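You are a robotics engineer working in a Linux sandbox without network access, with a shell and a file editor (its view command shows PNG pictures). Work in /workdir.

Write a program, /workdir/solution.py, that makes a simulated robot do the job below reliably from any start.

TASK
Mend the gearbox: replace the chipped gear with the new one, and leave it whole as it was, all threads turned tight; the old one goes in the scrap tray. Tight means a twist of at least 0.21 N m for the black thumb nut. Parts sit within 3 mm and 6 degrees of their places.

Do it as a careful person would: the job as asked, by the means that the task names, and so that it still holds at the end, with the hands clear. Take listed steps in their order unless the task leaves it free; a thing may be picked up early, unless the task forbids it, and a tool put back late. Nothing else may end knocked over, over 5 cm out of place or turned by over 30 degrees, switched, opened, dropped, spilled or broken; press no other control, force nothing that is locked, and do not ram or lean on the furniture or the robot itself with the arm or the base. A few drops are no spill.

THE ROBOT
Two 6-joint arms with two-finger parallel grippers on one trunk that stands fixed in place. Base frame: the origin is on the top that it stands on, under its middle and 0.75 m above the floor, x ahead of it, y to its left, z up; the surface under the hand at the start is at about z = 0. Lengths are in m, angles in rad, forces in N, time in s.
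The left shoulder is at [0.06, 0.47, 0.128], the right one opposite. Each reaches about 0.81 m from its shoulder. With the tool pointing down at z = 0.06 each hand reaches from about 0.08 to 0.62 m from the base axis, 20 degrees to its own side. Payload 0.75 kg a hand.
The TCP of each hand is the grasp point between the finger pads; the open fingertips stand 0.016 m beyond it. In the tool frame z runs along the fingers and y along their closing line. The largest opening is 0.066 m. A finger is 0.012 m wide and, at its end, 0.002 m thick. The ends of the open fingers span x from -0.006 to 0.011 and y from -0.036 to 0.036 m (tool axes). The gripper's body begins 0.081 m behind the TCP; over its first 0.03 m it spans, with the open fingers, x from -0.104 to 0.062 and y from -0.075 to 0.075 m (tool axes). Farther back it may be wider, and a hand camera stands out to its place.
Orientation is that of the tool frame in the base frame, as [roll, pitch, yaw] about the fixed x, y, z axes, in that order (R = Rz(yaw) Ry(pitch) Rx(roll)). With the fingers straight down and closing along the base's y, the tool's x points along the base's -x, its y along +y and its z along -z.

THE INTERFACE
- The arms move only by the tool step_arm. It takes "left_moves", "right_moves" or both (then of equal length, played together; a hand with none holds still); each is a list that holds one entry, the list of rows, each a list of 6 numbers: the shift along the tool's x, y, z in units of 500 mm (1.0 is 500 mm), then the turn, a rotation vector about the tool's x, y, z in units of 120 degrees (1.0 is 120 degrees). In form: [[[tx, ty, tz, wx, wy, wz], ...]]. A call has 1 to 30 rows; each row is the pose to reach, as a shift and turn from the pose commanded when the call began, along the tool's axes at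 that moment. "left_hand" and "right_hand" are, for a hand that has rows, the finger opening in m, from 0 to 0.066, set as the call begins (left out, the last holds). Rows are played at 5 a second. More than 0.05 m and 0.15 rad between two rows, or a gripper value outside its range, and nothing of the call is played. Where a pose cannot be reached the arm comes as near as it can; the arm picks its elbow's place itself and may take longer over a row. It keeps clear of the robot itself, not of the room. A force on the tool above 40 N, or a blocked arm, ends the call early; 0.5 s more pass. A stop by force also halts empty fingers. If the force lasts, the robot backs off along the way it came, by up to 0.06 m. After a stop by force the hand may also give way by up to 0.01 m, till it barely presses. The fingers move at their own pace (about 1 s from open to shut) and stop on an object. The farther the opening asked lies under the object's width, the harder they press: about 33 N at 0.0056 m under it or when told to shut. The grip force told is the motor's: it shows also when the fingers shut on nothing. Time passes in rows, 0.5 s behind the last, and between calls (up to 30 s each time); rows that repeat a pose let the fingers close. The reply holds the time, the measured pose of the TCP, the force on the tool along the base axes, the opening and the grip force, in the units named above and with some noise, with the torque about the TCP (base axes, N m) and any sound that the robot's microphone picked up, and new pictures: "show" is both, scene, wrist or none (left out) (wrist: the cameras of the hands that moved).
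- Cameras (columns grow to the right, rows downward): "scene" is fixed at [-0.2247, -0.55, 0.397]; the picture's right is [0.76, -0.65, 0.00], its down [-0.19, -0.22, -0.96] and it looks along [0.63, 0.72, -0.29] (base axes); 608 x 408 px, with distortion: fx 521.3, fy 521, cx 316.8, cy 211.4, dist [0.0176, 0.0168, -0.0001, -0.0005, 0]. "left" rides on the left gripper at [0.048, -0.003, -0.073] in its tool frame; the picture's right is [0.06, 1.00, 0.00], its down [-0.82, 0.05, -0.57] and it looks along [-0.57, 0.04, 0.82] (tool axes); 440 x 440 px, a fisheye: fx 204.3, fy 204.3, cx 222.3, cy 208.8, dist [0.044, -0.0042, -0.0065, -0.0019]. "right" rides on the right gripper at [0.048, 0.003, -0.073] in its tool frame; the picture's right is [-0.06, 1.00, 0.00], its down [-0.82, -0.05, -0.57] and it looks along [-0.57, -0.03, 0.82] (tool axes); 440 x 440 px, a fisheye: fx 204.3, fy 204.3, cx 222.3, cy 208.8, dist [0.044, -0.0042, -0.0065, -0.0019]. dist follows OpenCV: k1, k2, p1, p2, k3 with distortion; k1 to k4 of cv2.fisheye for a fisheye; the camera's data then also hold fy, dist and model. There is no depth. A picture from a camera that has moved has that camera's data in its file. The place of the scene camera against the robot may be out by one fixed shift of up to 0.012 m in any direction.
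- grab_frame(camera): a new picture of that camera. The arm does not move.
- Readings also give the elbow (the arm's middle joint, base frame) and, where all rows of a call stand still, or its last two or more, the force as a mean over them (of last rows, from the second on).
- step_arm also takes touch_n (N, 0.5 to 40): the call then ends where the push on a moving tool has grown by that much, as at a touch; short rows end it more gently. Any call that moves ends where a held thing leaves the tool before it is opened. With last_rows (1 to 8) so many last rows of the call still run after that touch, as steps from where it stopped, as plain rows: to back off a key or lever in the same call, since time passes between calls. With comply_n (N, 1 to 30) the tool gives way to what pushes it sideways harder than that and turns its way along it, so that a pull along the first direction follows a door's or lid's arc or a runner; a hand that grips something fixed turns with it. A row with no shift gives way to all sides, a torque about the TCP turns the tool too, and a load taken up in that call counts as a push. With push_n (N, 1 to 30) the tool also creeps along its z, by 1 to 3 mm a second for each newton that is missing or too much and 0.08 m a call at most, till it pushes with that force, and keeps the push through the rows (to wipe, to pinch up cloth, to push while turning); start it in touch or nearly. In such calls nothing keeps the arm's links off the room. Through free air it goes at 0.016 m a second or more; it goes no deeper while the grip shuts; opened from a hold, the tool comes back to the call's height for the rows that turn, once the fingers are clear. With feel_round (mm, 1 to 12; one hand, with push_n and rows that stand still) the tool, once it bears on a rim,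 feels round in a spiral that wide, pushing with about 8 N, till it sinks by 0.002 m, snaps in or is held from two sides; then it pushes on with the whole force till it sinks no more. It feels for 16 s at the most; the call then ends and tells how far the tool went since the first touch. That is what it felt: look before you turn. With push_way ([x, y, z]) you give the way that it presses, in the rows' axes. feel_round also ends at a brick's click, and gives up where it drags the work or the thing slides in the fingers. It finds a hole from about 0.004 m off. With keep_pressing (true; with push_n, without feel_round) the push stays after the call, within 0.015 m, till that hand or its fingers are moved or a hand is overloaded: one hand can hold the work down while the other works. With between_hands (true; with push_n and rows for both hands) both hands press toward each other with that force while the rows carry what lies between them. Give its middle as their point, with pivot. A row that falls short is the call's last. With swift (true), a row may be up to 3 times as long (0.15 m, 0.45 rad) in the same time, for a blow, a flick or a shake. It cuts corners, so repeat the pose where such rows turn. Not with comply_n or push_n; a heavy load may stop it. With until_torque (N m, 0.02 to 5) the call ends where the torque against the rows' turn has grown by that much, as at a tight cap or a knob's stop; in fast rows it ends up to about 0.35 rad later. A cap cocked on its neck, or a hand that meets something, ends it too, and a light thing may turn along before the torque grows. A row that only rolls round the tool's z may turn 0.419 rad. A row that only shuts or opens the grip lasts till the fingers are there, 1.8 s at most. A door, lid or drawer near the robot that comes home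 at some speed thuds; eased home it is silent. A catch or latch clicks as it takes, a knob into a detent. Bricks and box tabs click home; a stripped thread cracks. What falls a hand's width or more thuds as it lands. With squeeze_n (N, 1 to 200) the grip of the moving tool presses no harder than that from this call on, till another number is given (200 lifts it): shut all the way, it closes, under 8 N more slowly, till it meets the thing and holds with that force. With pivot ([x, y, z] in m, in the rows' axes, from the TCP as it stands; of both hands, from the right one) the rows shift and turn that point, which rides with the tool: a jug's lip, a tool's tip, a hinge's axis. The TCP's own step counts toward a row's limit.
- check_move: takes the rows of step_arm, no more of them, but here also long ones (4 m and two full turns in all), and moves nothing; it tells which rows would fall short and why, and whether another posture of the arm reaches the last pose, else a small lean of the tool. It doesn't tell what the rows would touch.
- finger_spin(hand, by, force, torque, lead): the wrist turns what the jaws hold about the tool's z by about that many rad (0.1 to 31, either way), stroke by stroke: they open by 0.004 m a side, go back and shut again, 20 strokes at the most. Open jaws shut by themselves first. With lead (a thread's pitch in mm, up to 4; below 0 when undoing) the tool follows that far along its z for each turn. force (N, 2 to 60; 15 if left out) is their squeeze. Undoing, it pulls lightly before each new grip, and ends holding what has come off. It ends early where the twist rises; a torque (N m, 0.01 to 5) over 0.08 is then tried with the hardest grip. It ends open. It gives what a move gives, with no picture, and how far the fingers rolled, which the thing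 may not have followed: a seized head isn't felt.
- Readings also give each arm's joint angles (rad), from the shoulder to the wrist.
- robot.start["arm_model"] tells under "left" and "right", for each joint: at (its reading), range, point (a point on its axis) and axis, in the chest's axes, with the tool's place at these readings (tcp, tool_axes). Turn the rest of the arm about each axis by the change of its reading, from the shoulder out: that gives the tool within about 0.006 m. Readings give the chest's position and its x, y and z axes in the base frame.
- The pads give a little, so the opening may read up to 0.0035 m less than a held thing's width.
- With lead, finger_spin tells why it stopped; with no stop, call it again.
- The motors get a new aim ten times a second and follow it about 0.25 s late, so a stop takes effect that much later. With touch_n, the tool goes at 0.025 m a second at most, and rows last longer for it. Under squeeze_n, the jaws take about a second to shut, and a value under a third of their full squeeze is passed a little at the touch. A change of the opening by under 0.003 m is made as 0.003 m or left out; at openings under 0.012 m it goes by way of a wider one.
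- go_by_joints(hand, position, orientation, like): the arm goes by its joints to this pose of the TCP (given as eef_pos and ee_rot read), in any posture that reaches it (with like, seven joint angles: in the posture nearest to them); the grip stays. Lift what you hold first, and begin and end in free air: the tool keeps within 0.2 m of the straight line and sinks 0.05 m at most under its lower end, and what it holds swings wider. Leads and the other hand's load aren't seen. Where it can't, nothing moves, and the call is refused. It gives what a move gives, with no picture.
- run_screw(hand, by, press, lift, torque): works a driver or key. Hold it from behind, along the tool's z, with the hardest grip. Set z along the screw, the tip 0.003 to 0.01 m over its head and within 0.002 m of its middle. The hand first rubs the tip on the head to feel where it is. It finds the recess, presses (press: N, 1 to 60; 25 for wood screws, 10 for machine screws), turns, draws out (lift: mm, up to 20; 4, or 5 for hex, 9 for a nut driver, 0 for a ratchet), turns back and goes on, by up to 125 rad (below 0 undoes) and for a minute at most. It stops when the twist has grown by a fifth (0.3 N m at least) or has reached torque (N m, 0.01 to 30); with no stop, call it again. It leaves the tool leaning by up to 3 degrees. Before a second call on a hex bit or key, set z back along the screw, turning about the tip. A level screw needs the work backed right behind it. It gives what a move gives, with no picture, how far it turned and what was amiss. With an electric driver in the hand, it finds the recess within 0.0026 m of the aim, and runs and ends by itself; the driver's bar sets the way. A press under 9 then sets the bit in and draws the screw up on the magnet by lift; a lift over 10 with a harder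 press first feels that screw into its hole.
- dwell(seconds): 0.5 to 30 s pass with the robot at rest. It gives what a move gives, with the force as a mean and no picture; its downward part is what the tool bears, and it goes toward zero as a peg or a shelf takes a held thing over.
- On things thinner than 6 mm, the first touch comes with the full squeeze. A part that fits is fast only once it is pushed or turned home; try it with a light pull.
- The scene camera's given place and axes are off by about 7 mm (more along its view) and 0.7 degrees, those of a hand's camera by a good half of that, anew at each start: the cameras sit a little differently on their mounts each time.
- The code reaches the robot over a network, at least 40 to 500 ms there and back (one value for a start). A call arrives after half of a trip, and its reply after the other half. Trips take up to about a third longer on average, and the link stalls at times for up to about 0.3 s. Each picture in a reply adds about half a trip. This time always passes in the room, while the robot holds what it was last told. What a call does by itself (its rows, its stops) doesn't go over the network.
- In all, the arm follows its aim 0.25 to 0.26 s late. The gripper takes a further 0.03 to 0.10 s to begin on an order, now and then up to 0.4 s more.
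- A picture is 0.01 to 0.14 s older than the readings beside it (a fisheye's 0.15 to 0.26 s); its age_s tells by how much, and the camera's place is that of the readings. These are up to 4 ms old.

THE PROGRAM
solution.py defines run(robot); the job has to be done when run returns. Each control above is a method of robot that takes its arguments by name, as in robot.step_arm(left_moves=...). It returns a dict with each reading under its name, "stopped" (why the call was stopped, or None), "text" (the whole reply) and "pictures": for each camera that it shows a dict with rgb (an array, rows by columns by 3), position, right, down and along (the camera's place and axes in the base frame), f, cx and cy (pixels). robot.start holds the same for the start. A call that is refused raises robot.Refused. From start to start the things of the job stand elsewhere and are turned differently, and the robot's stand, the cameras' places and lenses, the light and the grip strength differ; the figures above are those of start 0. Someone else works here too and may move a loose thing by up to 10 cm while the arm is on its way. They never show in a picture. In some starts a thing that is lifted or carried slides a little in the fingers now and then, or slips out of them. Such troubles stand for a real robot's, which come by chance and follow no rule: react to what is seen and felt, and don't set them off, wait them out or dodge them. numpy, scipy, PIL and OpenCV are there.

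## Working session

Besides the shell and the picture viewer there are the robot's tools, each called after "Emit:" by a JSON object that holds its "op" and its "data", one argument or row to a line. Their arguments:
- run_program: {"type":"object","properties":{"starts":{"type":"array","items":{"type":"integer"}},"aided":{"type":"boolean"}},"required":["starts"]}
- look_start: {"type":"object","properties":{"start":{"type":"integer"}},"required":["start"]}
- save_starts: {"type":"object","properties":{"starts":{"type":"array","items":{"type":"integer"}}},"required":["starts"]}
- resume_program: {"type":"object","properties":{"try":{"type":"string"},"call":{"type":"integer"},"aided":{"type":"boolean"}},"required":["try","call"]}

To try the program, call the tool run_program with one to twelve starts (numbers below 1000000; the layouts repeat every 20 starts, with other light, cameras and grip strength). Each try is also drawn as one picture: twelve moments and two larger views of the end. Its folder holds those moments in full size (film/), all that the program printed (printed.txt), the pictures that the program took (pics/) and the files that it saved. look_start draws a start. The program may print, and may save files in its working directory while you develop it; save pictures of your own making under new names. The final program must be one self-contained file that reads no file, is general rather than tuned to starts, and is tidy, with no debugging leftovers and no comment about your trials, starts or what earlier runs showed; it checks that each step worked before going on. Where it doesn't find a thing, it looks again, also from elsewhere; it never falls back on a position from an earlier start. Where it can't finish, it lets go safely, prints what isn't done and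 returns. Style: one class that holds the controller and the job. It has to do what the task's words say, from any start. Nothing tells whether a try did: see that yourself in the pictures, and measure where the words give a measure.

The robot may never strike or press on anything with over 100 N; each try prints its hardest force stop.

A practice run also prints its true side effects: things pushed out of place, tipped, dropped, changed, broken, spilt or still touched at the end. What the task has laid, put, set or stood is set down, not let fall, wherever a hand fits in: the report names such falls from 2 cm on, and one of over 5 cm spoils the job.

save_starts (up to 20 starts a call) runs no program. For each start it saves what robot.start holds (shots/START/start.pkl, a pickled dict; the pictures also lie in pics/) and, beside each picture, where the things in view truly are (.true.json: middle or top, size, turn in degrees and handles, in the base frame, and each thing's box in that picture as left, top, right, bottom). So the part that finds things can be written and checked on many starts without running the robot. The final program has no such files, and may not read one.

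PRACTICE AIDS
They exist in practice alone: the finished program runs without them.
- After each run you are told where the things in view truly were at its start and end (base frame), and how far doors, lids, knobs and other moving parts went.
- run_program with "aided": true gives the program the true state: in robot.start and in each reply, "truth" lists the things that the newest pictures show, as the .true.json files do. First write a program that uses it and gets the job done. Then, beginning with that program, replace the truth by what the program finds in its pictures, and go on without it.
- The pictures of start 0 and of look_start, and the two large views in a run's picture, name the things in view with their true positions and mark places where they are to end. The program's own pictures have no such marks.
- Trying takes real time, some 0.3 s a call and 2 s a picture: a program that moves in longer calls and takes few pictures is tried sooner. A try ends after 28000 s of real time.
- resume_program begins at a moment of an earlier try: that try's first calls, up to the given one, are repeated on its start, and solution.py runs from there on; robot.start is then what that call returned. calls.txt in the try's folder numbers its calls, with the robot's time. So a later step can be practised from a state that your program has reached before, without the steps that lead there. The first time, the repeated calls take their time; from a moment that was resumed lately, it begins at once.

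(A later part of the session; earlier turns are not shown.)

```bash
cd /workdir && sed -n 1,520p job.py
```

```text
"""Mends the gearbox with the hand cameras as the only measuring tools.

The gearbox serves as the calibration target for both arms, and all poses are kept in its
frame (the "room"): origin on the table under its middle, y along the end plate, z up.
"""
from types import SimpleNamespace as Record

import cv2
import numpy as np
from numpy.linalg import inv, norm
from scipy.spatial.transform import Rotation

# ---------------------------------------------------------------- geometry


def rot(vector):
    return cv2.Rodrigues(np.asarray(vector, float))[0]


def rotvec(matrix):
    return Rotation.from_matrix(matrix).as_rotvec()


def frame(position=(0, 0, 0), axes=np.eye(3)):
    pose = np.eye(4)
    pose[:3, :3], pose[:3, 3] = axes, position
    return pose


def twist(x):
    return frame(x[:3], rot(x[3:]))


def level(position, yaw=0.0):
    return frame(position, rot([0, 0, yaw]))


def downward(position, yaw):
    """Tool pose with the fingers down and the camera facing along the heading yaw."""
    return level(position, yaw) @ np.diag([-1.0, 1.0, -1.0, 1.0])


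def above(pose, height):
    return frame([0, 0, height]) @ pose


def heading(tool):
    return np.arctan2(-tool[0, 1], tool[1, 1])


def yaw_of(pose):
    return np.arctan2(pose[1, 0] - pose[0, 1], pose[0, 0] + pose[1, 1])


def wrap(angle, period=2 * np.pi):
    return (angle + period / 2) % period - period / 2


def apply(pose, points):
    return np.asarray(points) @ pose[:3, :3].T + pose[:3, 3]


def difference(goal, pose):
    return np.r_[goal[:3, 3] - pose[:3, 3], rotvec(goal[:3, :3] @ pose[:3, :3].T)]


def unit(vectors):
    return vectors / (norm(vectors, axis=-1, keepdims=True) + 1e-12)


# ---------------------------------------------------------------- arm kinematics

JOINTS = [0, 1, 3, 4, 5, 6]
DEAD_BAND = np.array([2.5, 16, 6, 0.7, 2.5, 3]) * 1e-3
# Expected size of an arm's errors: joint zeros, sag, and a small twist of each link.
ERROR_SIZE = np.r_[0.06, [0.025] * 5, [0.015] * 6,
                   0.03, 0.03, 0.001, [0.004] * 3, ([0.0008] * 3 + [0.005] * 3) * 5]


def chain(arm, q, errors=None):
    """Tool pose, joint Jacobian and link frames: as read, or in the room with the errors."""
    pose, links = np.eye(4), []
    if errors is not None:
        q = q + errors[:6] + errors[6:12] * chain(arm, q)[1][2]
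        pose = arm.stand
    for j in range(6):
        pose = pose @ frame(arm.points[j])
        if errors is not None:
            pose = pose @ twist(errors[12 + 6 * j:18 + 6 * j])
        links.append(pose)
        turn = rot(arm.axes[j] * (q[j] - arm.zero[j]))
        pose = pose @ frame(-turn @ arm.points[j], turn)
    pose, links = pose @ arm.tool, np.array(links)
    axes = np.einsum("jab,jb->ja", links[:, :3, :3], arm.axes)
    return pose, np.vstack([np.cross(axes, pose[:3, 3] - links[:, :3, 3]).T, axes.T]), links


def joints_for(arm, goal, q, errors=None):
    """Joint angles near q, within their limits, that come closest to the goal."""
    for _ in range(25):
        pose, jacobian, _ = chain(arm, q, errors)
        for _ in range(2):
            step = np.linalg.solve(jacobian.T @ jacobian + 1e-6 * np.eye(6),
                                   jacobian.T @ difference(goal, pose))
            jacobian[:, np.where(step < 0, q <= arm.limits[0], q >= arm.limits[1])] = 0
        q = np.clip(q + step / max(1, 2 * np.abs(step).max()), *arm.limits)
        if norm(step) < 1e-4:
            break
    return q


def fit_errors(arm):
    """The arm's errors that best explain where its camera was seen to be."""
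    errors = arm.errors
    for _ in range(2):
        matrix, vector = np.diag(ERROR_SIZE ** -2), -errors / ERROR_SIZE ** 2
        for q, camera, weight in arm.sightings:
            tool, jacobian, links = chain(arm, q, errors)
            expected = tool @ arm.mount
            joints = jacobian.copy()
            joints[:3] += np.cross(jacobian[3:].T, expected[:3, 3] - tool[:3, 3]).T
            slopes = [joints, joints * jacobian[2]]
            for link in links:
                axes = link[:3, :3]
                lever = np.cross(axes.T, expected[:3, 3] - link[:3, 3]).T
                slopes.append(np.block([[axes, lever], [np.zeros((3, 3)), axes]]))
            slopes = np.hstack(slopes)
            miss = difference(camera, expected)
            weight = weight / (1 + (miss @ weight @ miss / 60 if len(arm.sightings) > 10 else 0))
            matrix = matrix + slopes.T @ weight @ slopes
            vector = vector + slopes.T @ weight @ miss
        errors = errors + np.linalg.solve(matrix, vector)
    return errors


# ---------------------------------------------------------------- pictures and solids

WOOD, BLUE, GREY, STEEL, BLACK, UNSEEN = range(6)
TINT = np.array([-0.7, 0.5, -0.15, -0.1, -0.1, 0.0])
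LIGHTNESS = np.array([1.0, 0.6, 1.0, 1.0, -0.3, 0.0])
EDGE_INSET = np.array([0.0, 0.47, 0.4, 0.0, -0.06, 0.0])


def make_view(picture):
    """A picture with its lens, and as cues each pixel's blueness, lightness and greenness."""
    rgb = picture["rgb"].astype(np.float32)
    smooth = cv2.GaussianBlur(rgb, (0, 0), 0.7) + 12
    red, green, blue = cv2.split(np.log(smooth))
    axes = Rotation.from_matrix(np.c_[picture["right"], picture["down"], picture["along"]])
    return Record(rgb=rgb, read=frame(picture["position"], axes.as_matrix()),
                  cues=np.dstack([blue - red, np.log(smooth.mean(2)), green - (red + blue) / 2]),
                  focal=np.array([picture["f"], picture["fy"]]), dist=picture["dist"],
                  centre=np.array([picture["cx"], picture["cy"]]))


def stretch(view, angle):
    k, a = view.dist, np.minimum(angle * angle, 1.9)
    return 1 + a * (k[0] + a * (k[1] + a * (k[2] + a * k[3])))


def project(view, points):
    """Fisheye pixels of points in the camera's frame."""
    radius = np.hypot(points[..., 0], points[..., 1]) + 1e-12
    angle = np.arctan2(radius, points[..., 2])
    scale = angle * stretch(view, angle) / radius
    return view.centre + view.focal * points[..., :2] * scale[..., None]


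def in_picture(view, pixels):
    size = np.array(view.rgb.shape[1::-1])
    inside = ((pixels > 4) & (pixels < size - 5)).all(-1)
    return inside & (norm((pixels - view.centre) / view.focal, axis=-1) < 1.05)


def sample(image, pixels):
    return cv2.remap(image, pixels.astype(np.float32), None, cv2.INTER_LINEAR)


def ring(radius, count=32):
    angles = np.arange(count) * 2 * np.pi / count
    return radius * np.c_[np.cos(angles), np.sin(angles)]


def oblong(x, y):
    return np.array([[x, y], [-x, y], [-x, -y], [x, -y]])


def bevelled(corners, cut):
    before, after = (unit(np.roll(corners, s, 0) - corners) * cut for s in (1, -1))
    return np.stack([corners + before, corners + after], 1).reshape(-1, 2)


def prism(corners, bottom, top, kind):
    count = len(corners)
    return np.c_[corners, np.full(count, bottom)], np.c_[corners, np.full(count, top)], kind


def moved(solids, pose):
    return [(apply(pose, low), apply(pose, high), kind) for low, high, kind in solids]


def faces(solid):
    """Outward normals and offsets of a convex prism's sides, bottom and top."""
    low, high, _ = solid
    k = len(low) // 3
    caps = [np.cross(rim[k] - rim[0], rim[2 * k] - rim[0]) for rim in (low, high)]
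    normals = unit(np.vstack([np.cross(np.roll(low, -1, 0) - low, high - low)] + caps))
    anchors = np.vstack([low, low[0], high[0]])
    normals *= np.sign(((anchors - (low + high).mean(0) / 2) * normals).sum(1))[:, None]
    return normals, (normals * anchors).sum(1)


def first_hit(solids, eye, rays):
    """Index of the solid that each ray from the eye meets first, or -1."""
    depth, which = np.full(len(rays), np.inf), np.full(len(rays), -1)
    for index, solid in enumerate(solids):
        corners = np.vstack(solid[:2]) - eye
        middle = corners.mean(0)
        size = ((corners - middle) ** 2).sum(1).max()
        near = np.flatnonzero(middle @ middle - (rays @ middle) ** 2 < size)
        normals, offsets = faces(solid)
        slope = rays[near] @ normals.T
        reach = (offsets - normals @ eye) / np.where(slope == 0, 1e-12, slope)
        enter = np.where(slope < 0, reach, 0).max(1)
        hit = (enter < np.where(slope >= 0, reach, np.inf).min(1)) & (enter < depth[near])
        depth[near[hit]], which[near[hit]] = enter[hit], index
    return which


def contour(solid, eye, spacing=0.012):
    """Points on a solid's outline (of steel: of its top), with tangents and outward ways."""
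    low, high, kind = solid
    normals, offsets = faces(solid)
    facing = normals @ eye > offsets
    side = facing[:-2]
    top, bottom, upright = side != facing[-1], side != facing[-2], side != np.roll(side, 1)
    middle = (low + high).mean(0) / 2
    if kind == STEEL:
        top, bottom, upright, middle = side | True, side & False, side & False, high.mean(0)
    begins = np.vstack([high[top], low[bottom], low[upright]])
    ends = np.vstack([np.roll(high, -1, 0)[top], np.roll(low, -1, 0)[bottom], high[upright]])
    spans = norm(unit(begins - eye) - unit(ends - eye), axis=1) + 1e-9
    marks = np.arange(spacing / 2, spans.sum(), spacing)
    edge = np.searchsorted(np.cumsum(spans), marks)
    along = (ends - begins)[edge]
    points = ends[edge] - along * ((np.cumsum(spans)[edge] - marks) / spans[edge])[:, None]
    outward = unit(np.cross(along, points - eye))
    return points, unit(along), outward * np.sign(((points - middle) * outward).sum(1))[:, None]


def pixel_normals(view, camera, points, tangents, outward):
    pixels, along, out = (project(view, apply(inv(camera), points + 1e-4 * way))
                          for way in (0, tangents, outward))
    normals = unit((along - pixels)[:, ::-1] * [1, -1])
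    return pixels, normals * np.sign((normals * (out - pixels)).sum(1))[:, None]


def edge_sites(view, camera, solids, others=()):
    """Where the solids' outlines should show, and which change of tint or light marks them."""
    eye = camera[:3, 3]
    owners = [i for i, solid in enumerate(solids) if solid[2] != UNSEEN]
    outlines = [contour(solids[i], eye) for i in owners]
    points, tangents, outward = (np.vstack(column) for column in zip(*outlines))
    owner = np.repeat(owners, [len(outline[0]) for outline in outlines])
    scene = list(solids) + list(others) + moved(view.fingers, camera)
    rays = np.vstack([unit(points - eye) + outward * k for k in (-0.01, -0.001, 0.001, 0.01)])
    hits = first_hit(scene, eye, unit(rays)).reshape(4, -1)
    deep, inner, outer, far = np.array([solid[2] for solid in scene] + [WOOD])[hits]
    pixels, normals = pixel_normals(view, camera, points, tangents, outward)
    dark = (inner == BLACK) | (outer == BLACK)
    change = np.c_[TINT[outer] - TINT[inner], dark * (LIGHTNESS[outer] - LIGHTNESS[inner])]
    good = ((hits[1] == owner) & (deep == inner) & (far == outer) & (outer != UNSEEN)
            & in_picture(view, pixels) & (norm(change, axis=1) > 0.3))
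    return points[good], pixels[good], normals[good], unit(change[good]), EDGE_INSET[inner[good]]


def find_edges(view, pixels, normals, change, reach):
    """How far along each normal the expected change lies, and whether it is there at all."""
    steps = np.arange(-reach - 1.5, reach + 1.51, 0.5)
    cues = sample(view.cues, pixels[:, None] + normals[:, None] * steps[:, None])
    profile = (cues[..., :2] * change[:, None]).sum(2)
    rise, steps = profile[:, 6:] - profile[:, :-6], steps[3:-3]
    best = (np.minimum(rise, 0.5 + 0.1 * rise) * (1 - 0.4 * (steps / reach) ** 2)).argmax(1)
    shift, found = steps[best], rise[np.arange(len(best)), best] > 0.12
    if reach > 3:
        return shift, found
    steps = np.arange(-2.5, 2.51, 0.25)
    rgb = sample(view.rgb, pixels[:, None] + normals[:, None] * (shift[:, None] + steps)[..., None])
    sign = np.sign(change)
    profile = np.where(sign[:, 1:] != 0, rgb.mean(2) * sign[:, 1:],
                       (rgb[..., 2] - rgb[..., 0]) * sign[:, :1])
    rise = np.diff(profile, axis=1)
    rise = np.maximum(rise - 0.3 * rise.max(1, keepdims=True), 0) + 1e-9
    return shift + rise @ (steps[1:] - 0.125) / rise.sum(1), found


def track(view, camera, sites, reaches, hold=None):
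    """Fits the camera's pose in a thing's frame to the edges that sites(camera) expects.

    hold gives the standard deviations with which the thing keeps its first pose, in its own axes.
    """
    first = camera
    stiffness = np.diag(np.full(6, 1e-6) if hold is None else 0.5 / np.square(hold))
    damping = np.diag([1e5] * 3 + [10.0] * 3)
    for reach in reaches:
        points, pixels, normals, change, inset = sites(camera)
        count = len(points)
        if count < 20:
            return Record(camera=first, share=0.0, count=count)
        shift, found = find_edges(view, pixels, normals, change, reach)
        seen = (pixels + normals * (shift + inset)[:, None])[found]
        points, normals = points[found], normals[found]
        for round_ in range(8):
            local = apply(inv(camera), points)
            pixels = project(view, local)
            miss = ((seen - pixels) * normals).sum(1)
            slopes = np.stack([((project(view, local + 1e-6 * way) - pixels) * normals).sum(1) * 1e6
                               for way in camera[:3, :3]], 1)
            slopes = np.c_[slopes, np.cross(points, slopes)]
            scale = max(0.5, 0.5 * reach * 0.75 ** round_)
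            weights = (1 + (miss / scale) ** 2) ** (-1 if round_ < 4 or reach < 3 else -2)
            information = slopes.T @ (slopes * weights[:, None])
            strayed = difference(first @ inv(camera), np.eye(4))
            step = np.linalg.solve(information + stiffness + damping,
                                   slopes.T @ (weights * miss) - stiffness @ strayed)
            camera = inv(twist(step)) @ camera
    return Record(camera=camera, share=(np.abs(miss) < 1).sum() / count, count=count,
                  information=information, points=points, miss=miss)


# ---------------------------------------------------------------- the hand

TIP = 0.016


def finger_solids(gap):
    """Hulls of the fingers in the tool's frame, a little oversize."""
    solids = []
    for side in (-1, 1):
        def section(x0, x1, inner, outer, z):
            y0, y1 = side * (gap / 2 + inner), side * (gap / 2 + outer)
            return np.array([[x0, y0, z], [x1, y0, z], [x1, y1, z], [x0, y1, z]])
        waist = section(-0.02, 0.0195, 0.003, 0.024, -0.03)
        solids += [(section(-0.002, 0.0095, -0.001, 0.003, TIP + 0.001), waist, UNSEEN),
                   (section(-0.02, 0.021, 0.003, 0.043, -0.028),
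                    section(-0.03, 0.026, 0.005, 0.043, -0.07), UNSEEN)]
    return solids + [prism(oblong(0.07, 0.08) - [0.04, 0], -0.12, -0.062, UNSEEN)]


def finger_sites(view, mount, gap):
    """The back, end and inner edge of both fingers, dark against what lies behind."""
    edges = (([17.7, 22.0, -30], [8.52, 2.24, 15.97], [1, 1, 1], np.linspace(0.03, 0.9, 22)),
             ([8.52, 0.08, 15.97], [-1.03, -0.04, 15.75], [0, -1, 0], np.linspace(0.2, 0.85, 6)),
             ([-1.03, -0.04, 15.75], [-25.3, 6.74, -50], [0, -1, 0], np.linspace(0.04, 1, 30)))
    rows = []
    for side in (np.array([1, -1, 1]), np.ones(3)):
        for begin, end, outward, shares in edges:
            begin, end = ((np.array(p) / 1000 + [0, gap / 2, 0]) * side for p in (begin, end))
            rows += [(begin + (end - begin) * s, unit(end - begin), outward * side) for s in shares]
    points, tangents, outward = (np.array(column) for column in zip(*rows))
    pixels, normals = pixel_normals(view, mount, points, tangents, outward)
    return points, pixels, normals, np.tile([0.0, 1.0], (len(rows), 1)), np.zeros(len(rows))


def open_pixels(view, solids):
    """Mask of the picture without what the solids, given in the camera's frame, cover."""
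    grid = np.dstack(np.meshgrid(*map(np.arange, view.rgb.shape[1::-1])))
    mask = in_picture(view, grid).astype(np.uint8)
    for low, high, _ in solids:
        quads = np.stack([low, np.roll(low, 1, 0), np.roll(high, 1, 0), high], 1)
        for face in [low, high, *quads]:
            if face[:, 2].min() > 0:
                rim = np.linspace(face, np.roll(face, -1, 0), 8, axis=1).reshape(-1, 3)
                cv2.fillPoly(mask, [np.rint(project(view, rim)).astype(np.int32)], 0)
    return mask


# ---------------------------------------------------------------- the table from above

CELL = 0.004
CELLS = np.dstack(np.meshgrid(np.arange(-0.48, 0.6, CELL), np.arange(-0.72, 0.72, CELL)))


def from_above(view, height, hidden_by=()):
    """Per cell: blueness and greenness against the wood, and how steeply it is seen, if at all."""
    points = np.dstack([CELLS, np.full(CELLS.shape[:2], height)])
    pixels = project(view, apply(inv(view.camera), points))
    mask = open_pixels(view, view.fingers + view.load + moved(hidden_by, inv(view.camera)))
    steepness = unit(view.camera[:3, 3] - points)[..., 2]
    steepness *= (sample(mask, pixels) > 0) & (steepness > 0.5)
    cues = sample(view.cues, pixels)[..., ::2]
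    shown = cues[steepness > 0]
    cues -= np.median(shown[shown[:, 0] <= np.percentile(shown[:, 0], 70)], axis=0)
    return cues[..., 0], cues[..., 1], steepness


def looks_wooden(blueness, greenness):
    return (blueness > -0.45) & (blueness < 0.3) & (np.abs(greenness) < 0.11)


def at_cells(chart, points):
    column, row = np.moveaxis(np.rint((points - CELLS[0, 0]) / CELL).astype(int), -1, 0)
    return chart[row.clip(0, chart.shape[0] - 1), column.clip(0, chart.shape[1] - 1)]


def disc(centre, radius):
    return norm(CELLS - centre[:2], axis=2) < radius


def distances(blocked):
    return CELL * cv2.distanceTransform((~blocked).astype(np.uint8), cv2.DIST_L2, 5)


def opened(mask, size):
    kernel = np.ones((2 * int(size / CELL / 2) + 1,) * 2)
    return cv2.morphologyEx(mask.astype(np.uint8), cv2.MORPH_OPEN, kernel) > 0


def red_patches(view):
    """Red patches as poses with the long side along y, and by how much they miss the tray's size."""
    blueness, greenness, steepness = from_above(view, 0.026)
    red = opened((greenness < -0.2) & (blueness < 0.35) & (steepness > 0), 0.012)
    for outline in cv2.findContours(red.astype(np.uint8), cv2.RETR_EXTERNAL, cv2.CHAIN_APPROX_NONE)[0]:
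        centre, sides, angle = cv2.minAreaRect(outline)
        yaw = np.radians(angle + 90 * (sides[0] > sides[1]))
        yield Record(pose=level([*(CELLS[0, 0] + np.array(centre) * CELL), 0.004], yaw),
                     miss=np.abs(np.sort(sides) * CELL - [0.112, 0.142]).max())


def find_base(view):
    """Rough pose of the gearbox from its blue base."""
    blueness, _, steepness = from_above(view, 0.012)
    blueness = np.where(steepness > 0, np.clip(blueness, 0, 1.2), 0.4).astype(np.float32)
    grid = np.dstack(np.meshgrid(*[np.arange(-45, 46) * CELL] * 2))
    options = []
    for yaw in np.radians(np.arange(-88, 89, 4)):
        outside = (np.abs(grid @ rot([0, 0, yaw])[:2, :2]) - [0.065, 0.135]).max(2)
        zones = [(outside > low) & (outside <= high) for low, high in ((-1, 0), (-0.02, 0), (0, 0.025))]
        kernel = sum(weight * zone / zone.sum() for weight, zone in zip((0.5, 1, -1.3), zones))
        _, score, _, (column, row) = cv2.minMaxLoc(cv2.filter2D(blueness, -1, kernel))
        options.append((score, level([*CELLS[row, column], 0], yaw)))
    return max(options, key=lambda option: option[0])[1]


# ---------------------------------------------------------------- the gearbox

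SHAFT_Y, STUD_Y = 0.022, 0.092
SHAFT_TOP, STUD_TOP = 0.113, 0.123
GEAR_HEIGHT = 0.0128
LAYER = [0.0362 + 0.0131 * k for k in range(5)]
PLATE_Z, NUT_Z = 0.101, 0.111
THREAD_PITCH, THREAD_LENGTH = 0.00125, 0.0075
BASE = (0.065, 0.1347)
HOUSING = np.array([[46.4, 50], [20.5, 109.7], [-20.5, 109.7], [-46.4, 50],
                    [-50.2, -54.7], [-20.3, -109.7], [20.3, -109.7], [50.2, -54.7]]) / 1000


def pins(bottom, margin=0.0):
    """The posts, studs and shafts from a height upward."""
    sizes = ((STUD_Y, 0.0105, PLATE_Z), (STUD_Y, 0.0045, STUD_TOP), (SHAFT_Y, 0.0075, SHAFT_TOP))
    return [prism(ring(radius + margin, 12) + [0, side * y], bottom, top, UNSEEN)
            for side in (-1, 1) for y, radius, top in sizes if top > bottom]


def fixed_solids():
    """What stays in place: base, housing, bolts, pins and the three lowest gears."""
    solids = [prism(oblong(*BASE), 0.0009, 0.0104, BLUE),
              prism(bevelled(HOUSING, 0.003), 0.0104, 0.0316, GREY)]
    solids += [prism(ring(0.0073, 12) + at, 0.0104, 0.0152, GREY) for at in oblong(0.05, 0.12)]
    for y, radius, top in ((-SHAFT_Y, 0.031, LAYER[1]), (SHAFT_Y, 0.022, LAYER[2])):
        solids.append(prism(ring(radius, 16) + [0, y], 0.0316, top, UNSEEN))
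    return solids + pins(0.0316)


def floor_at(spot):
    """Height of the housing, the base or the table at a spot."""
    if cv2.pointPolygonTest(HOUSING.astype(np.float32), (float(spot[0]), float(spot[1])), False) > 0:
        return 0.0316
    return 0.0104 if (np.abs(spot) < BASE).all() else 0.0


def circle_marks(radius, z, count, y=0.0):
    """Marks are points on a part's upper edges, each followed by its edge's direction."""
    around = ring(1, count)
    return np.c_[radius * around + [0, y], np.full(count, z), -around[:, 1], around[:, 0], np.zeros(count)]


def line_marks(begin, end, z, count):
    points = np.linspace([*begin, z], [*end, z], count)
    return np.c_[points, np.tile(unit(points[-1] - points[0]), (count, 1))]


def make_part(name, sort, y, z, radius, height, solids, marks):
    """A loose part; its frame lies in the middle of its underside."""
    return Record(name=name, sort=sort, seat=frame([0, y, z]), pose=frame([0, y, z]), fitted=True,
                  radius=radius, height=height, solids=solids, teeth=0, least_score=0.45,
                  marks=np.vstack(marks), far_marks=np.vstack(marks),
                  pin_top=STUD_TOP if z >= PLATE_Z else SHAFT_TOP)


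def make_gear(name, teeth, side, layer, hub=False):
    """A gear of module 2 mm, with a tooth on its x axis."""
    pitch = 0.001 * teeth
    solids = [prism(ring(pitch + 0.002), 0, GEAR_HEIGHT, UNSEEN)]
    tooth = np.vstack([line_marks([pitch - 0.0013, 0.00105 * s], [pitch + 0.0003, 0.00055 * s],
                                  GEAR_HEIGHT, 2) for s in (-1, 1)]
                      + [circle_marks(pitch - 0.0025, GEAR_HEIGHT, 2 * teeth)[1]])
    rim = [(tooth.reshape(-1, 3) @ rot([0, 0, 2 * np.pi * k / teeth])).reshape(-1, 6)
           for k in range(teeth)]
    middle = [circle_marks(0.0082, 0.025 if hub else GEAR_HEIGHT, 48)]
    if hub:
        solids.append(prism(ring(0.0135), GEAR_HEIGHT, 0.025, UNSEEN))
        middle.append(circle_marks(0.0133, 0.025, 36))
    gear = make_part(name, "gear", side * SHAFT_Y, LAYER[layer], pitch + 0.002, GEAR_HEIGHT,
                     solids, rim + middle)
    gear.teeth, gear.least_score = teeth, 0.36
    gear.far_marks = np.vstack([circle_marks(pitch - 0.001, GEAR_HEIGHT, 64)] + middle)
    return gear
```

```bash
cd /workdir && sed -n 520,1000p job.py
```

```text
def make_nut(name, side):
    solids = [prism(ring(0.0136), 0.0064, 0.0144, BLACK), prism(ring(0.008), 0, 0.0064, UNSEEN)]
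    marks = [circle_marks(0.01315, 0.0144, 48), circle_marks(0.0041, 0.0144, 24)]
    return make_part(name, "nut", side * STUD_Y, NUT_Z, 0.0137, 0.0144, solids, marks)


def make_plate():
    solids = [prism(bevelled(oblong(x, y), 0.004), 0, 0.01, STEEL)
              for x, y in ((0.0232, 0.0452), (0.0151, 0.1079))]
    edges = np.array([[[23, 2], [23, 41]], [[15, 48], [15, 104]], [[2, 108], [11, 108]]]) / 1000
    marks = [line_marks(*(edge * signs), 0.01, count)
             for signs in oblong(1, 1) for edge, count in zip(edges, (8, 10, 5))]
    marks += [circle_marks(radius, 0.01, count, side * y) for side in (-1, 1)
              for radius, count, y in ((0.0078, 28, SHAFT_Y), (0.0045, 14, STUD_Y))]
    return make_part("end plate", "plate", 0, PLATE_Z, 0.0233, 0.01, solids, marks)


def make_collar():
    return make_part("bronze collar", "collar", -SHAFT_Y, LAYER[4], 0.013, 0.012,
                     [prism(ring(0.013), 0, 0.012, UNSEEN)],
                     [circle_marks(0.0124, 0.012, 40), circle_marks(0.008, 0.012, 32)])


def make_parts():
    """The parts in the order in which they come off, the chipped gear last."""
    chipped = make_gear("chipped gear", 25, -1, 1)
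    chipped.least_score = 0.26
    return [make_nut("left thumb nut", 1), make_nut("right thumb nut", -1),
            make_plate(), make_collar(),
            make_gear("hub gear", 25, 1, 3, hub=True),
            make_gear("nineteen-tooth gear", 19, -1, 3),
            make_gear("left twenty-two-tooth gear", 22, 1, 2),
            make_gear("right twenty-two-tooth gear", 22, -1, 2), chipped]


def over_pin(part, within=0.006):
    return part.pose is not None and norm((part.pose - part.seat)[:2, 3]) < within


def footprint(part):
    """Discs (x, y, radius) that cover the part in its own frame."""
    spots = np.linspace(-0.092, 0.092, 9) if part.sort == "plate" else [0]
    return np.array([[0, y, part.radius] for y in spots])


def cells_under(part, margin):
    return np.any([disc(apply(part.pose, [x, y, 0]), radius + margin)
                   for x, y, radius in footprint(part)], axis=0)


# ---------------------------------------------------------------- finding loose parts
# The shiny parts turn from white to black in the hand's shadow, so they are matched by the
# direction of their edges alone, as a complex number with twice the edge's angle.

# Spreads of a pose: shifts along x, y, z and turns about x, y.
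LYING = [0.004, 0.004, 0.0008, 0.005, 0.005]
LYING_ASKEW = [0.004, 0.004, 0.004, 0.11, 0.11]
SEATED = [0.0008, 0.0008, 0.0008, 0.01, 0.01]
HELD = [0.0015, 0.0006, 0.0007, 0.012, 0.015]
HELD_ASKEW = [0.005, 0.001, 0.004, 0.03, 0.2]


def edge_fields(view):
    """The picture's edge directions, once blurred and once sharp."""
    logs = np.log(cv2.GaussianBlur(view.rgb, (0, 0), 0.6) + 12)
    logs += 1.5 * (logs - logs.mean(2, keepdims=True))
    dx, dy = (cv2.Scharr(logs, -1, 1 - k, k) / 32 for k in (0, 1))
    energy = (dx * dx + dy * dy).sum(2)
    scale = view.open / (energy + cv2.GaussianBlur(energy, (0, 0), 1.5) + 0.006)
    sharp = np.dstack([(dy * dy - dx * dx).sum(2), (-2 * dx * dy).sum(2)]) * 1.5 * scale[..., None]
    return cv2.GaussianBlur(sharp, (0, 0), 1.8), sharp


def mark_pixels(view, marks, poses):
    """Pixels and doubled directions of the marks for each of many poses."""
    poses = (inv(view.camera) @ poses).astype(np.float32)
    points = np.vstack([marks[:, :3], marks[:, :3] + 5e-4 * marks[:, 3:]]).astype(np.float32)
    pixels = project(view, points @ poses[:, :3, :3].transpose(0, 2, 1) + poses[:, None, :3, 3])
    pixels, ahead = np.split(pixels, 2, axis=1)
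    x, y = np.moveaxis(unit(ahead - pixels), -1, 0)
    return pixels, np.dstack([x * x - y * y, 2 * x * y])


def edge_scores(view, field, marks, poses):
    scores = []
    for batch in np.array_split(poses, len(poses) // 2000 + 1):
        pixels, directions = mark_pixels(view, marks, batch)
        scores.append((sample(field, pixels) * directions).sum(2).mean(1))
    return np.concatenate(scores)


def varied(part, pose, steps, axes=np.eye(3)):
    """The pose shifted, and turned about the part's top, by each step along the given axes."""
    top = apply(pose, [0, 0, part.height])
    turns = Rotation.from_rotvec(steps[:, 3:] @ axes.T).as_matrix()
    moves = np.tile(np.eye(4), (len(steps), 1, 1))
    moves[:, :3, :3], moves[:, :3, 3] = turns, top - turns @ top + steps[:, :3] @ axes.T
    return moves @ pose


def climb(view, part, guess, spread, axes, random):
    """Narrows a cloud of poses down on the best one, first in the blurred field."""
    mean, scatter = np.zeros(6), np.diag(spread)
    far = norm((view.camera - guess)[:3, 3]) > 0.19
    for field, marks in zip(view.fields, (part.far_marks if far else part.marks, part.marks)):
        for _ in range(8):
            steps = mean + random.normal(size=(300, len(scatter))) @ scatter
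            steps = steps.clip(-2.2 * spread, 2.2 * spread)
            scores = edge_scores(view, field, marks, varied(part, guess, steps, axes))
            best = steps[np.argsort(0.004 * ((steps / spread) ** 2).sum(1) - scores)[:30]]
            mean, scatter = best.mean(0), (best - mean) / np.sqrt(30)
        scatter = np.diag(np.minimum(spread, [0.0007] * 3 + [0.04, 0.04, 0.03]))
    pose = varied(part, guess, mean[None], axes)
    shown = sample(view.open, mark_pixels(view, part.marks, pose)[0]).mean()
    return Record(pose=pose[0], score=edge_scores(view, field, part.marks, pose)[0] / max(shown, 0.6))


def match(view, part, guess, spread, axes=np.eye(3)):
    """The part's pose within about twice the spread of the guess, and its score."""
    random, pitch = np.random.default_rng(0), 2 * np.pi / part.teeth if part.teeth else 0
    spread = np.r_[spread, 0.03 if part.sort == "plate" else pitch / 4 + 1e-6]
    return max((climb(view, part, guess @ level([0, 0, 0], share * pitch), spread, axes, random)
                for share in (0, 0.25, 0.5, -0.25)), key=lambda found: found.score)


def likelier(part, plain, askew):
    """A pose askew must score clearly better, above all for a small part."""
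    return askew if askew.score > plain.score + (0.06 if part.radius < 0.015 else 0.025) else plain


def match_lying(view, part, guess, floor):
    flat = level([*guess[:2, 3], floor - 0.0005], yaw_of(guess))
    return likelier(part, match(view, part, flat, LYING), match(view, part, guess, LYING_ASKEW))


def match_on_pin(view, part, guess):
    """The same for a part on the gearbox, without the edges that pins or the hand's load hide."""
    eye = view.camera[:3, 3]
    screens = pins(guess[2, 3] + part.height + 0.001, 0.002) + moved(view.load, view.camera)
    shown = first_hit(screens, eye, unit(apply(guess, part.marks[:, :3]) - eye)) < 0
    if shown.mean() < 0.2:
        return Record(pose=guess, score=0.0)
    marks = part.marks[shown]
    return match(view, Record(**{**vars(part), "marks": marks, "far_marks": marks}), guess, SEATED)


def scan(view, part, allowed):
    """The likeliest poses of a part that lies on one of the allowed cells, seen from afar."""
    blueness, greenness, steepness = from_above(view, part.height)
    odd = cv2.blur(1.0 - looks_wooden(blueness, greenness), (7, 7))
    spots = CELLS[allowed & (steepness > 0.68) & (odd > (0.7 if part.sort == "plate" else 0.2))]
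    if part.sort == "plate":
        shapes = [level([0, 0, 0], yaw) for yaw in np.arange(0, np.pi, 0.04)]
    else:
        shapes = [level([x, y, 0]) for x, y in oblong(CELL / 4, CELL / 4)]
    if not len(spots):
        return []
    places = np.array([frame([*spot, floor_at(spot) + 0.002]) for spot in spots])
    poses = (places[:, None] @ np.array(shapes)).reshape(-1, 4, 4)
    scores, options = edge_scores(view, view.fields[0], part.far_marks[::2], poses), []
    for _ in range(3):
        pose = poses[scores.argmax()]
        scores[norm(poses[:, :2, 3] - pose[:2, 3], axis=1) < 0.012] = -1
        found = match(view, part, pose, LYING_ASKEW)
        found.score += edge_scores(view, view.fields[0], part.far_marks, found.pose[None])[0]
        options.append(found)
    return options


OPEN = 0.066
TRAVEL_Z = 0.17
REACH = ([0.02, 0.13, 0.17, 0.25], [0.595, 0.565, 0.55, 0.5])  # by height, from the shoulder
SWING = 1.9  # how far the wrist is rolled either way
GRIP_POINT = np.array([0.003, 0, TIP + 0.003])  # where a held part's frame lies in the tool's
TWIST_AIM, TWIST_LEAST = 0.4, 0.32  # N m as read, which includes the wrist's friction
RETRIES = 5
SHIFT_UNIT, TURN_UNIT = 0.5, np.radians(120)


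class GearboxRepair:
    """The controller of both arms, and the job."""

    def __init__(self, robot):
        self.robot = robot
        self.reply = robot.start
        self.arms = {name: self.make_arm(name) for name in ("left", "right")}
        self.stack = make_parts()
        self.new_gear = make_gear("new gear", 25, -1, 1)
        self.new_gear.fitted, self.new_gear.pose = False, None
        self.fixed_gear = make_gear("fixed gear", 19, 1, 1)
        self.parts = self.stack + [self.new_gear, self.fixed_gear]
        self.bare, self.seen = np.zeros((2, *CELLS.shape[:2]))
        self.active = self.arms["left"]
        self.base = self.tall = self.tray = self.relay = None
        self.read_joints()

    def make_arm(self, name):
        model = self.robot.start["arm_model"][name]
        chest = np.round(self.robot.start["chest position"], 3)
        tool_axes = Rotation.from_matrix(np.transpose(model["tool_axes"])).as_matrix()
        limits = np.array(model["range"])[JOINTS].T + [[0.03], [-0.03]]
        limits[0, 2] = 0.33
        arm = Record(name=name, side=1 if name == "left" else -1, limits=limits,
                     zero=np.array(model["at"])[JOINTS], axes=unit(np.array(model["axis"])[JOINTS]),
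                     points=np.array(model["point"])[JOINTS] + chest,
                     tool=frame(model["tcp"] + chest, tool_axes), stand=np.eye(4),
                     errors=np.zeros(len(ERROR_SIZE)), sightings=[], wind=np.zeros(6),
                     held=None, grip=None)
        arm.mount = inv(arm.tool) @ make_view(self.robot.start["pictures"][name]).read
        return arm

    # ------------------------------------------------------------ readings and moves

    def call(self, control, **arguments):
        self.reply = getattr(self.robot, control)(**arguments)
        self.read_joints()
        return self.reply

    def read_joints(self):
        """The joint and the pose readings are both rounded, so their mean is used."""
        for name, arm in self.arms.items():
            q = np.array(self.reply[name + "_joint angles"])[JOINTS]
            axes = Rotation.from_euler("xyz", self.reply[name + "_ee_rot"]).as_matrix()
            arm.q = (q + joints_for(arm, frame(self.reply[name + "_eef_pos"], axes), q)) / 2

    def gap(self, arm):
        return self.reply[arm.name + "_finger_gap"]

    def grips(self, arm, part):
        return -0.002 < 2 * part.radius - self.gap(arm) < (0.012 if part.teeth else 0.005)

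    @staticmethod
    def tool(arm):
        return chain(arm, arm.q, arm.errors)[0]

    def step(self, arm, rows, opening=None, **options):
        """Plays rows in m and rad along the tool's axes; tells whether they ran to their end."""
        rows = np.asarray(rows) / np.repeat([SHIFT_UNIT, TURN_UNIT], 3)
        options[arm.name + "_moves"] = [rows.tolist()]
        if opening is not None:
            options[arm.name + "_hand"] = float(min(opening, OPEN))
        start = arm.q
        stopped = self.call("step_arm", **options)["stopped"]
        wind = np.where(np.abs(arm.q - start) > 0.003, np.sign(arm.q - start) * DEAD_BAND, arm.wind)
        arm.wind = np.zeros(6) if stopped else wind
        if arm.held and ("left the tool" in str(stopped) or not self.grips(arm, arm.held)):
            part, arm.held = arm.held, None
            part.pose = self.tool(arm) @ arm.grip
            raise RuntimeError(f"the {part.name} slipped out of the fingers")
        return not stopped

    def play(self, arm, path, **options):
        """Plays a path of joint angles, leading each joint by its dead band."""
        for begin in range(0, len(path), 30):
            start, rows = arm.q, []
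            origin, wind, aim = inv(chain(arm, start + arm.wind)[0]), arm.wind, start
            for q in path[begin:begin + 30]:
                moves = np.abs(q - aim) > 0.0004 + 0.1 * DEAD_BAND
                wind = np.where(moves, np.sign(q - aim) * DEAD_BAND, wind)
                aim = np.where(moves, q, aim)
                rows.append(difference(origin @ chain(arm, aim + wind)[0], np.eye(4)))
            if not self.step(arm, rows, **options):
                return False
            followed = (arm.q - start) * np.sign(wind) > 0.003
            arm.wind = np.where(followed, wind, np.clip(aim + wind - arm.q, -DEAD_BAND, DEAD_BAND))
        return True

    def line(self, arm, goal, pace=0.02, start=None):
        """Joint path along a straight line, slowing down at its end."""
        q = arm.q if start is None else start
        pose = chain(arm, q, arm.errors)[0]
        shift = goal[:3, 3] - pose[:3, 3]
        swing = self.wrist_turn(arm, goal) - self.wrist_turn(arm, pose)
        lean = rotvec(rot([0, 0, -swing]) @ goal[:3, :3] @ pose[:3, :3].T)
        count = int(max(norm(shift) / pace, (abs(swing) + norm(lean)) / 0.1)) + 1
        shares = np.arange(1.0, count + 1)
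        if norm(shift) / count > 0.006 or abs(swing) > 0.1:
            shares = np.r_[0.3, shares[:-1], count - 0.4, count - 0.1, count]
        path = []
        for share in shares / count:
            axes = rot([0, 0, swing * share]) @ rot(lean * share) @ pose[:3, :3]
            q = joints_for(arm, frame(pose[:3, 3] + shift * share, axes), q, arm.errors)
            path.append(q)
        return path

    @staticmethod
    def shoulder(arm):
        return apply(arm.stand, arm.points[1] + arm.errors[12:15])

    def bearing(self, arm, position):
        """The heading from the arm's shoulder to a position."""
        x, y = (position - self.shoulder(arm)) @ arm.stand[:3, :2]
        return np.arctan2(y, x) + rotvec(arm.stand[:3, :3])[2]

    def wrist_turn(self, arm, pose):
        """The pose's heading, counted so that it never passes the wrist's stop."""
        bearing = self.bearing(arm, pose[:3, 3])
        return bearing + wrap(heading(pose) - bearing)

    def reach(self, arm, pose):
        """How far a tool pose lies beyond the arm's reach; negative if within."""
        return norm((pose[:3, 3] - self.shoulder(arm))[:2]) - np.interp(pose[2, 3], *REACH)

    def move(self, arm, goal, pace=0.02, **options):
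        return self.play(arm, self.line(arm, goal, pace), **options)

    def travel(self, arm, goal, slack=0.0, **options):
        """Goes to the goal, if it is far then over the top, with the other arm out of the way."""
        if arm is not self.active:
            self.rest(self.active)
            self.active = arm
        for pace in (0.025, 0.012, 0.006):
            pose, path, stops = self.tool(arm), [], [goal]
            if norm((goal - pose)[:2, 3]) > 0.03 or abs(wrap(heading(goal) - heading(pose))) > 0.3:
                stops[:0] = [above(end, TRAVEL_Z - end[2, 3]) for end in (pose, goal)
                             if end[2, 3] < TRAVEL_Z - 0.012]
            for stop in stops:
                inward = unit((self.shoulder(arm) - stop[:3, 3]) * [1, 1, 0])
                stop = frame(inward * max(0, self.reach(arm, stop) + slack)) @ stop
                path += self.line(arm, stop, pace, path[-1] if path else None)
            if self.play(arm, path, **options) and norm((self.tool(arm) - stop)[:3, 3]) < 0.02:
                return
        raise RuntimeError(f"the {arm.name} arm is held up on its way")

    def rest(self, arm):
        self.travel(arm, arm.stand @ downward([0.26, arm.side * 0.45, 0.25], -arm.side * 0.5))

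    def trim(self, arm, goal, point, within, turn_within=0.03, tries=5):
        """Brings a point of the tool onto its goal sideways with the easy-going wrist alone."""
        for _ in range(tries):
            pose, jacobian, _ = chain(arm, arm.q, arm.errors)
            miss = np.r_[(apply(goal, point) - apply(pose, point))[:2], difference(goal, pose)[5]]
            if norm(miss[:2]) < within and abs(miss[2]) < turn_within:
                return
            jacobian[:3] += np.cross(jacobian[3:].T, pose[:3, :3] @ point).T
            step = np.linalg.solve(jacobian[[0, 1, 5], 3:], miss)
            self.play(arm, [arm.q + np.r_[0, 0, 0, np.clip(0.8 * step, -0.03, 0.03)]])

    def rise(self, arm, z):
        """Draws the tool straight up to a height, at a pace that a snag can stop."""
        pose = self.tool(arm)
        for _ in range(6):
            if self.tool(arm)[2, 3] > z - 0.008:
                return
            self.move(arm, above(pose, z - pose[2, 3]), 0.005)
        raise RuntimeError(f"the {arm.name} hand does not come free")

    def press(self, arm, force, turns, **options):
        """Presses straight down for as many rows as there are turns about the vertical."""
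        down = -self.tool(arm)[2, :3]
        self.step(arm, [[0, 0, 0, *(down * turn)] for turn in turns], push_n=force,
                  push_way=down.tolist(), **options)

    def set_fingers(self, arm, opening, **options):
        self.step(arm, np.zeros((1, 6)), opening, **options)

    # ------------------------------------------------------------ looking and calibration

    def snap(self, arm):
        """A picture from the hand at rest."""
        self.call("dwell", seconds=0.5)
        view = make_view(self.robot.grab_frame(camera=arm.name)["pictures"][arm.name])
        view.fingers = moved(finger_solids(self.gap(arm)), inv(arm.mount))
        load = moved(arm.held.solids, inv(arm.mount) @ arm.grip) if arm.held else []
        view.load = [(low, high, UNSEEN) for low, high, _ in load]
        view.open = open_pixels(view, view.fingers)
        view.fields = edge_fields(view)
        view.camera = self.tool(arm) @ arm.mount
        return view

    def gearbox(self):
        return sum((moved(part.solids, part.seat) for part in self.parts if part.fitted), fixed_solids())

    def track_gearbox(self, view, camera, reaches):
        solids = self.gearbox()
        return track(view, camera, lambda c: edge_sites(view, c, solids, moved(view.load, c)), reaches)

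    def look(self, arm, reaches=(5, 3, 2.5)):
        """A picture, which also updates the arm's calibration and the chart of the table."""
        view = self.snap(arm)
        fit = self.track_gearbox(view, view.camera, reaches)
        if fit.share > 0.75 and fit.count > 150:
            self.add_sighting(arm, fit)
            view.camera = self.tool(arm) @ arm.mount
        blueness, greenness, steepness = from_above(view, 0.004, self.gearbox())
        weight = steepness ** 4
        self.bare += (looks_wooden(blueness, greenness) - self.bare) * weight / (self.seen + weight + 1e-9)
        self.seen = np.minimum(self.seen + weight, 0.8)
        return view

    def look_from(self, arm, goal, *reaches):
        self.travel(arm, goal, 0.015, opening=None if arm.held else OPEN)
        return self.look(arm, *reaches)

    @staticmethod
    def add_sighting(arm, fit):
        lever = np.eye(6)
        lever[:3, 3:] = np.cross(np.eye(3), fit.camera[:3, 3]).T
        spread = 0.5 * lever @ inv(fit.information) @ lever.T
        spread += np.diag(np.square([0.0002] * 3 + [0.0008] * 3))
        arm.sightings.append((arm.q, fit.camera, inv(spread)))
        del arm.sightings[12:-30]
        arm.errors = fit_errors(arm)

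    def find_mount(self, arm):
        """Finds where the camera sits on the hand from the fingers against the table."""
        for x, y in ((0.28, 0.35), (0.24, 0.25), (0.32, 0.45), (0.2, 0.15)):
            self.travel(arm, downward([x, arm.side * y, 0.2], -arm.side * 1.2), opening=OPEN)
            view, gap = self.snap(arm), self.gap(arm)
            fit = track(view, arm.mount, lambda mount: finger_sites(view, mount, gap),
                        (20, 10, 5, 2.5, 2.5), hold=[0.006] * 3 + [0.008] * 3)
            if fit.share > 0.8:
                arm.mount = fit.camera
                return
        raise RuntimeError(f"the {arm.name} camera does not show its fingers")

    def find_gearbox(self, arm):
        for x, y, yaw in ((0.28, 0.12, -1.57), (0.27, 0.02, -1), (0.3, 0.3, 0), (0.2, 0, -1.57)):
            self.travel(arm, downward([x, arm.side * y, 0.22], arm.side * yaw), 0.015)
            view = self.snap(arm)
            base = find_base(view)
            fit = max((self.track_gearbox(view, inv(base @ level([0, 0, 0], flip)) @ view.camera,
                                          (14, 10, 8, 5, 3, 2.5)) for flip in (0, np.pi)),
                      key=lambda option: option.share)
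            if fit.share > 0.8 and fit.count > 200:
                seen = fit.camera @ inv(view.camera)
                stand = level([0, 0, 0], yaw_of(seen))
                arm.stand = frame((fit.camera - stand @ view.camera)[:3, 3] * [1, 1, 0]) @ stand
                self.add_sighting(arm, fit)
                return
        raise RuntimeError("the gearbox is not to be seen")

    def calibrate(self, arm):
        """Learns the arm's errors by viewing the gearbox from many sides."""
        self.find_mount(arm)
        self.find_gearbox(arm)
        for x, y, yaw in ((0, 0.1, -2.3), (-0.05, 0.03, -1.3), (0.01, 0, -1.57), (-0.02, 0, -0.6),
                          (0, 0.1, 0), (0, 0, 0.8), (0, 0, 1.5), (-0.02, -0.05, 0)):
            reaches = (20, 14) * (len(arm.sightings) < 3) + (8, 5, 3, 2.5)
            self.look_from(arm, downward([x, y * arm.side, 0.165], yaw * arm.side), reaches)
        if len(arm.sightings) < 5:
            raise RuntimeError(f"the {arm.name} arm could not be calibrated")

    def survey(self, arm, yaw=np.pi / 2):
        """Pictures of the arm's side of the table."""
        views = []
        for x, y in ((0.17, 0.12), (0.36, 0.12), (0.37, 0.27), (0.22, 0.27), (0.37, 0.43)):
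            goal = arm.stand @ downward([x, arm.side * y, 0.18], -arm.side * yaw)
            goal[0, 3] = min(goal[0, 3], 0.07)
            views.append(self.look_from(arm, goal))
        return views

    # ------------------------------------------------------------ room on the table

    def chart_tall_things(self):
        """Notes what the hand's body must keep off: big things, the gearbox, mast and shoulders."""
        left, right = (self.shoulder(self.arms[name]) * [1, 1, 0] for name in ("left", "right"))
        self.base = level((left + right) / 2, np.arctan2(*((left - right)[:2] * [-1, 1])))
        self.base = self.base @ frame([-self.active.points[0, 0], 0, 0])
        taken = ~opened(self.bare > 0.5, 0.024)
        tall = opened(taken & (np.abs(CELLS) > np.add(BASE, 0.01)).any(2), 0.15)
        tall |= (np.abs(CELLS) < [0.025, 0.108]).all(2) | disc(self.base[:, 3], 0.04)
        self.tall = distances(tall | disc(left, 0.08) | disc(right, 0.08))

    def low_things(self, part):
        """Each cell's distance from the nearest thing on the table but the given part."""
        blocked = cv2.medianBlur((self.bare < 0.5).astype(np.uint8), 3) > 0
        if part.pose[2, 3] < 0.04:
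            blocked &= ~cells_under(part, 0.01)
        for other in self.parts:
            if other is not part and other.pose is not None:
                blocked |= cells_under(other, 0.002)
        for arm in self.arms.values():
            blocked |= disc(self.shoulder(arm), 0.125)
        return distances(blocked)

    def best_headings(self, arm, part, spots, yaws):
        """For each spot, the heading that leaves the hand most room there, and that room."""
        finger = min(OPEN / 2, part.radius + 0.008) + 0.006
        low = [[y, x, radius] for x, y, radius in footprint(part)] + [[0, finger, 0.01], [0, -finger, 0.01]]
```

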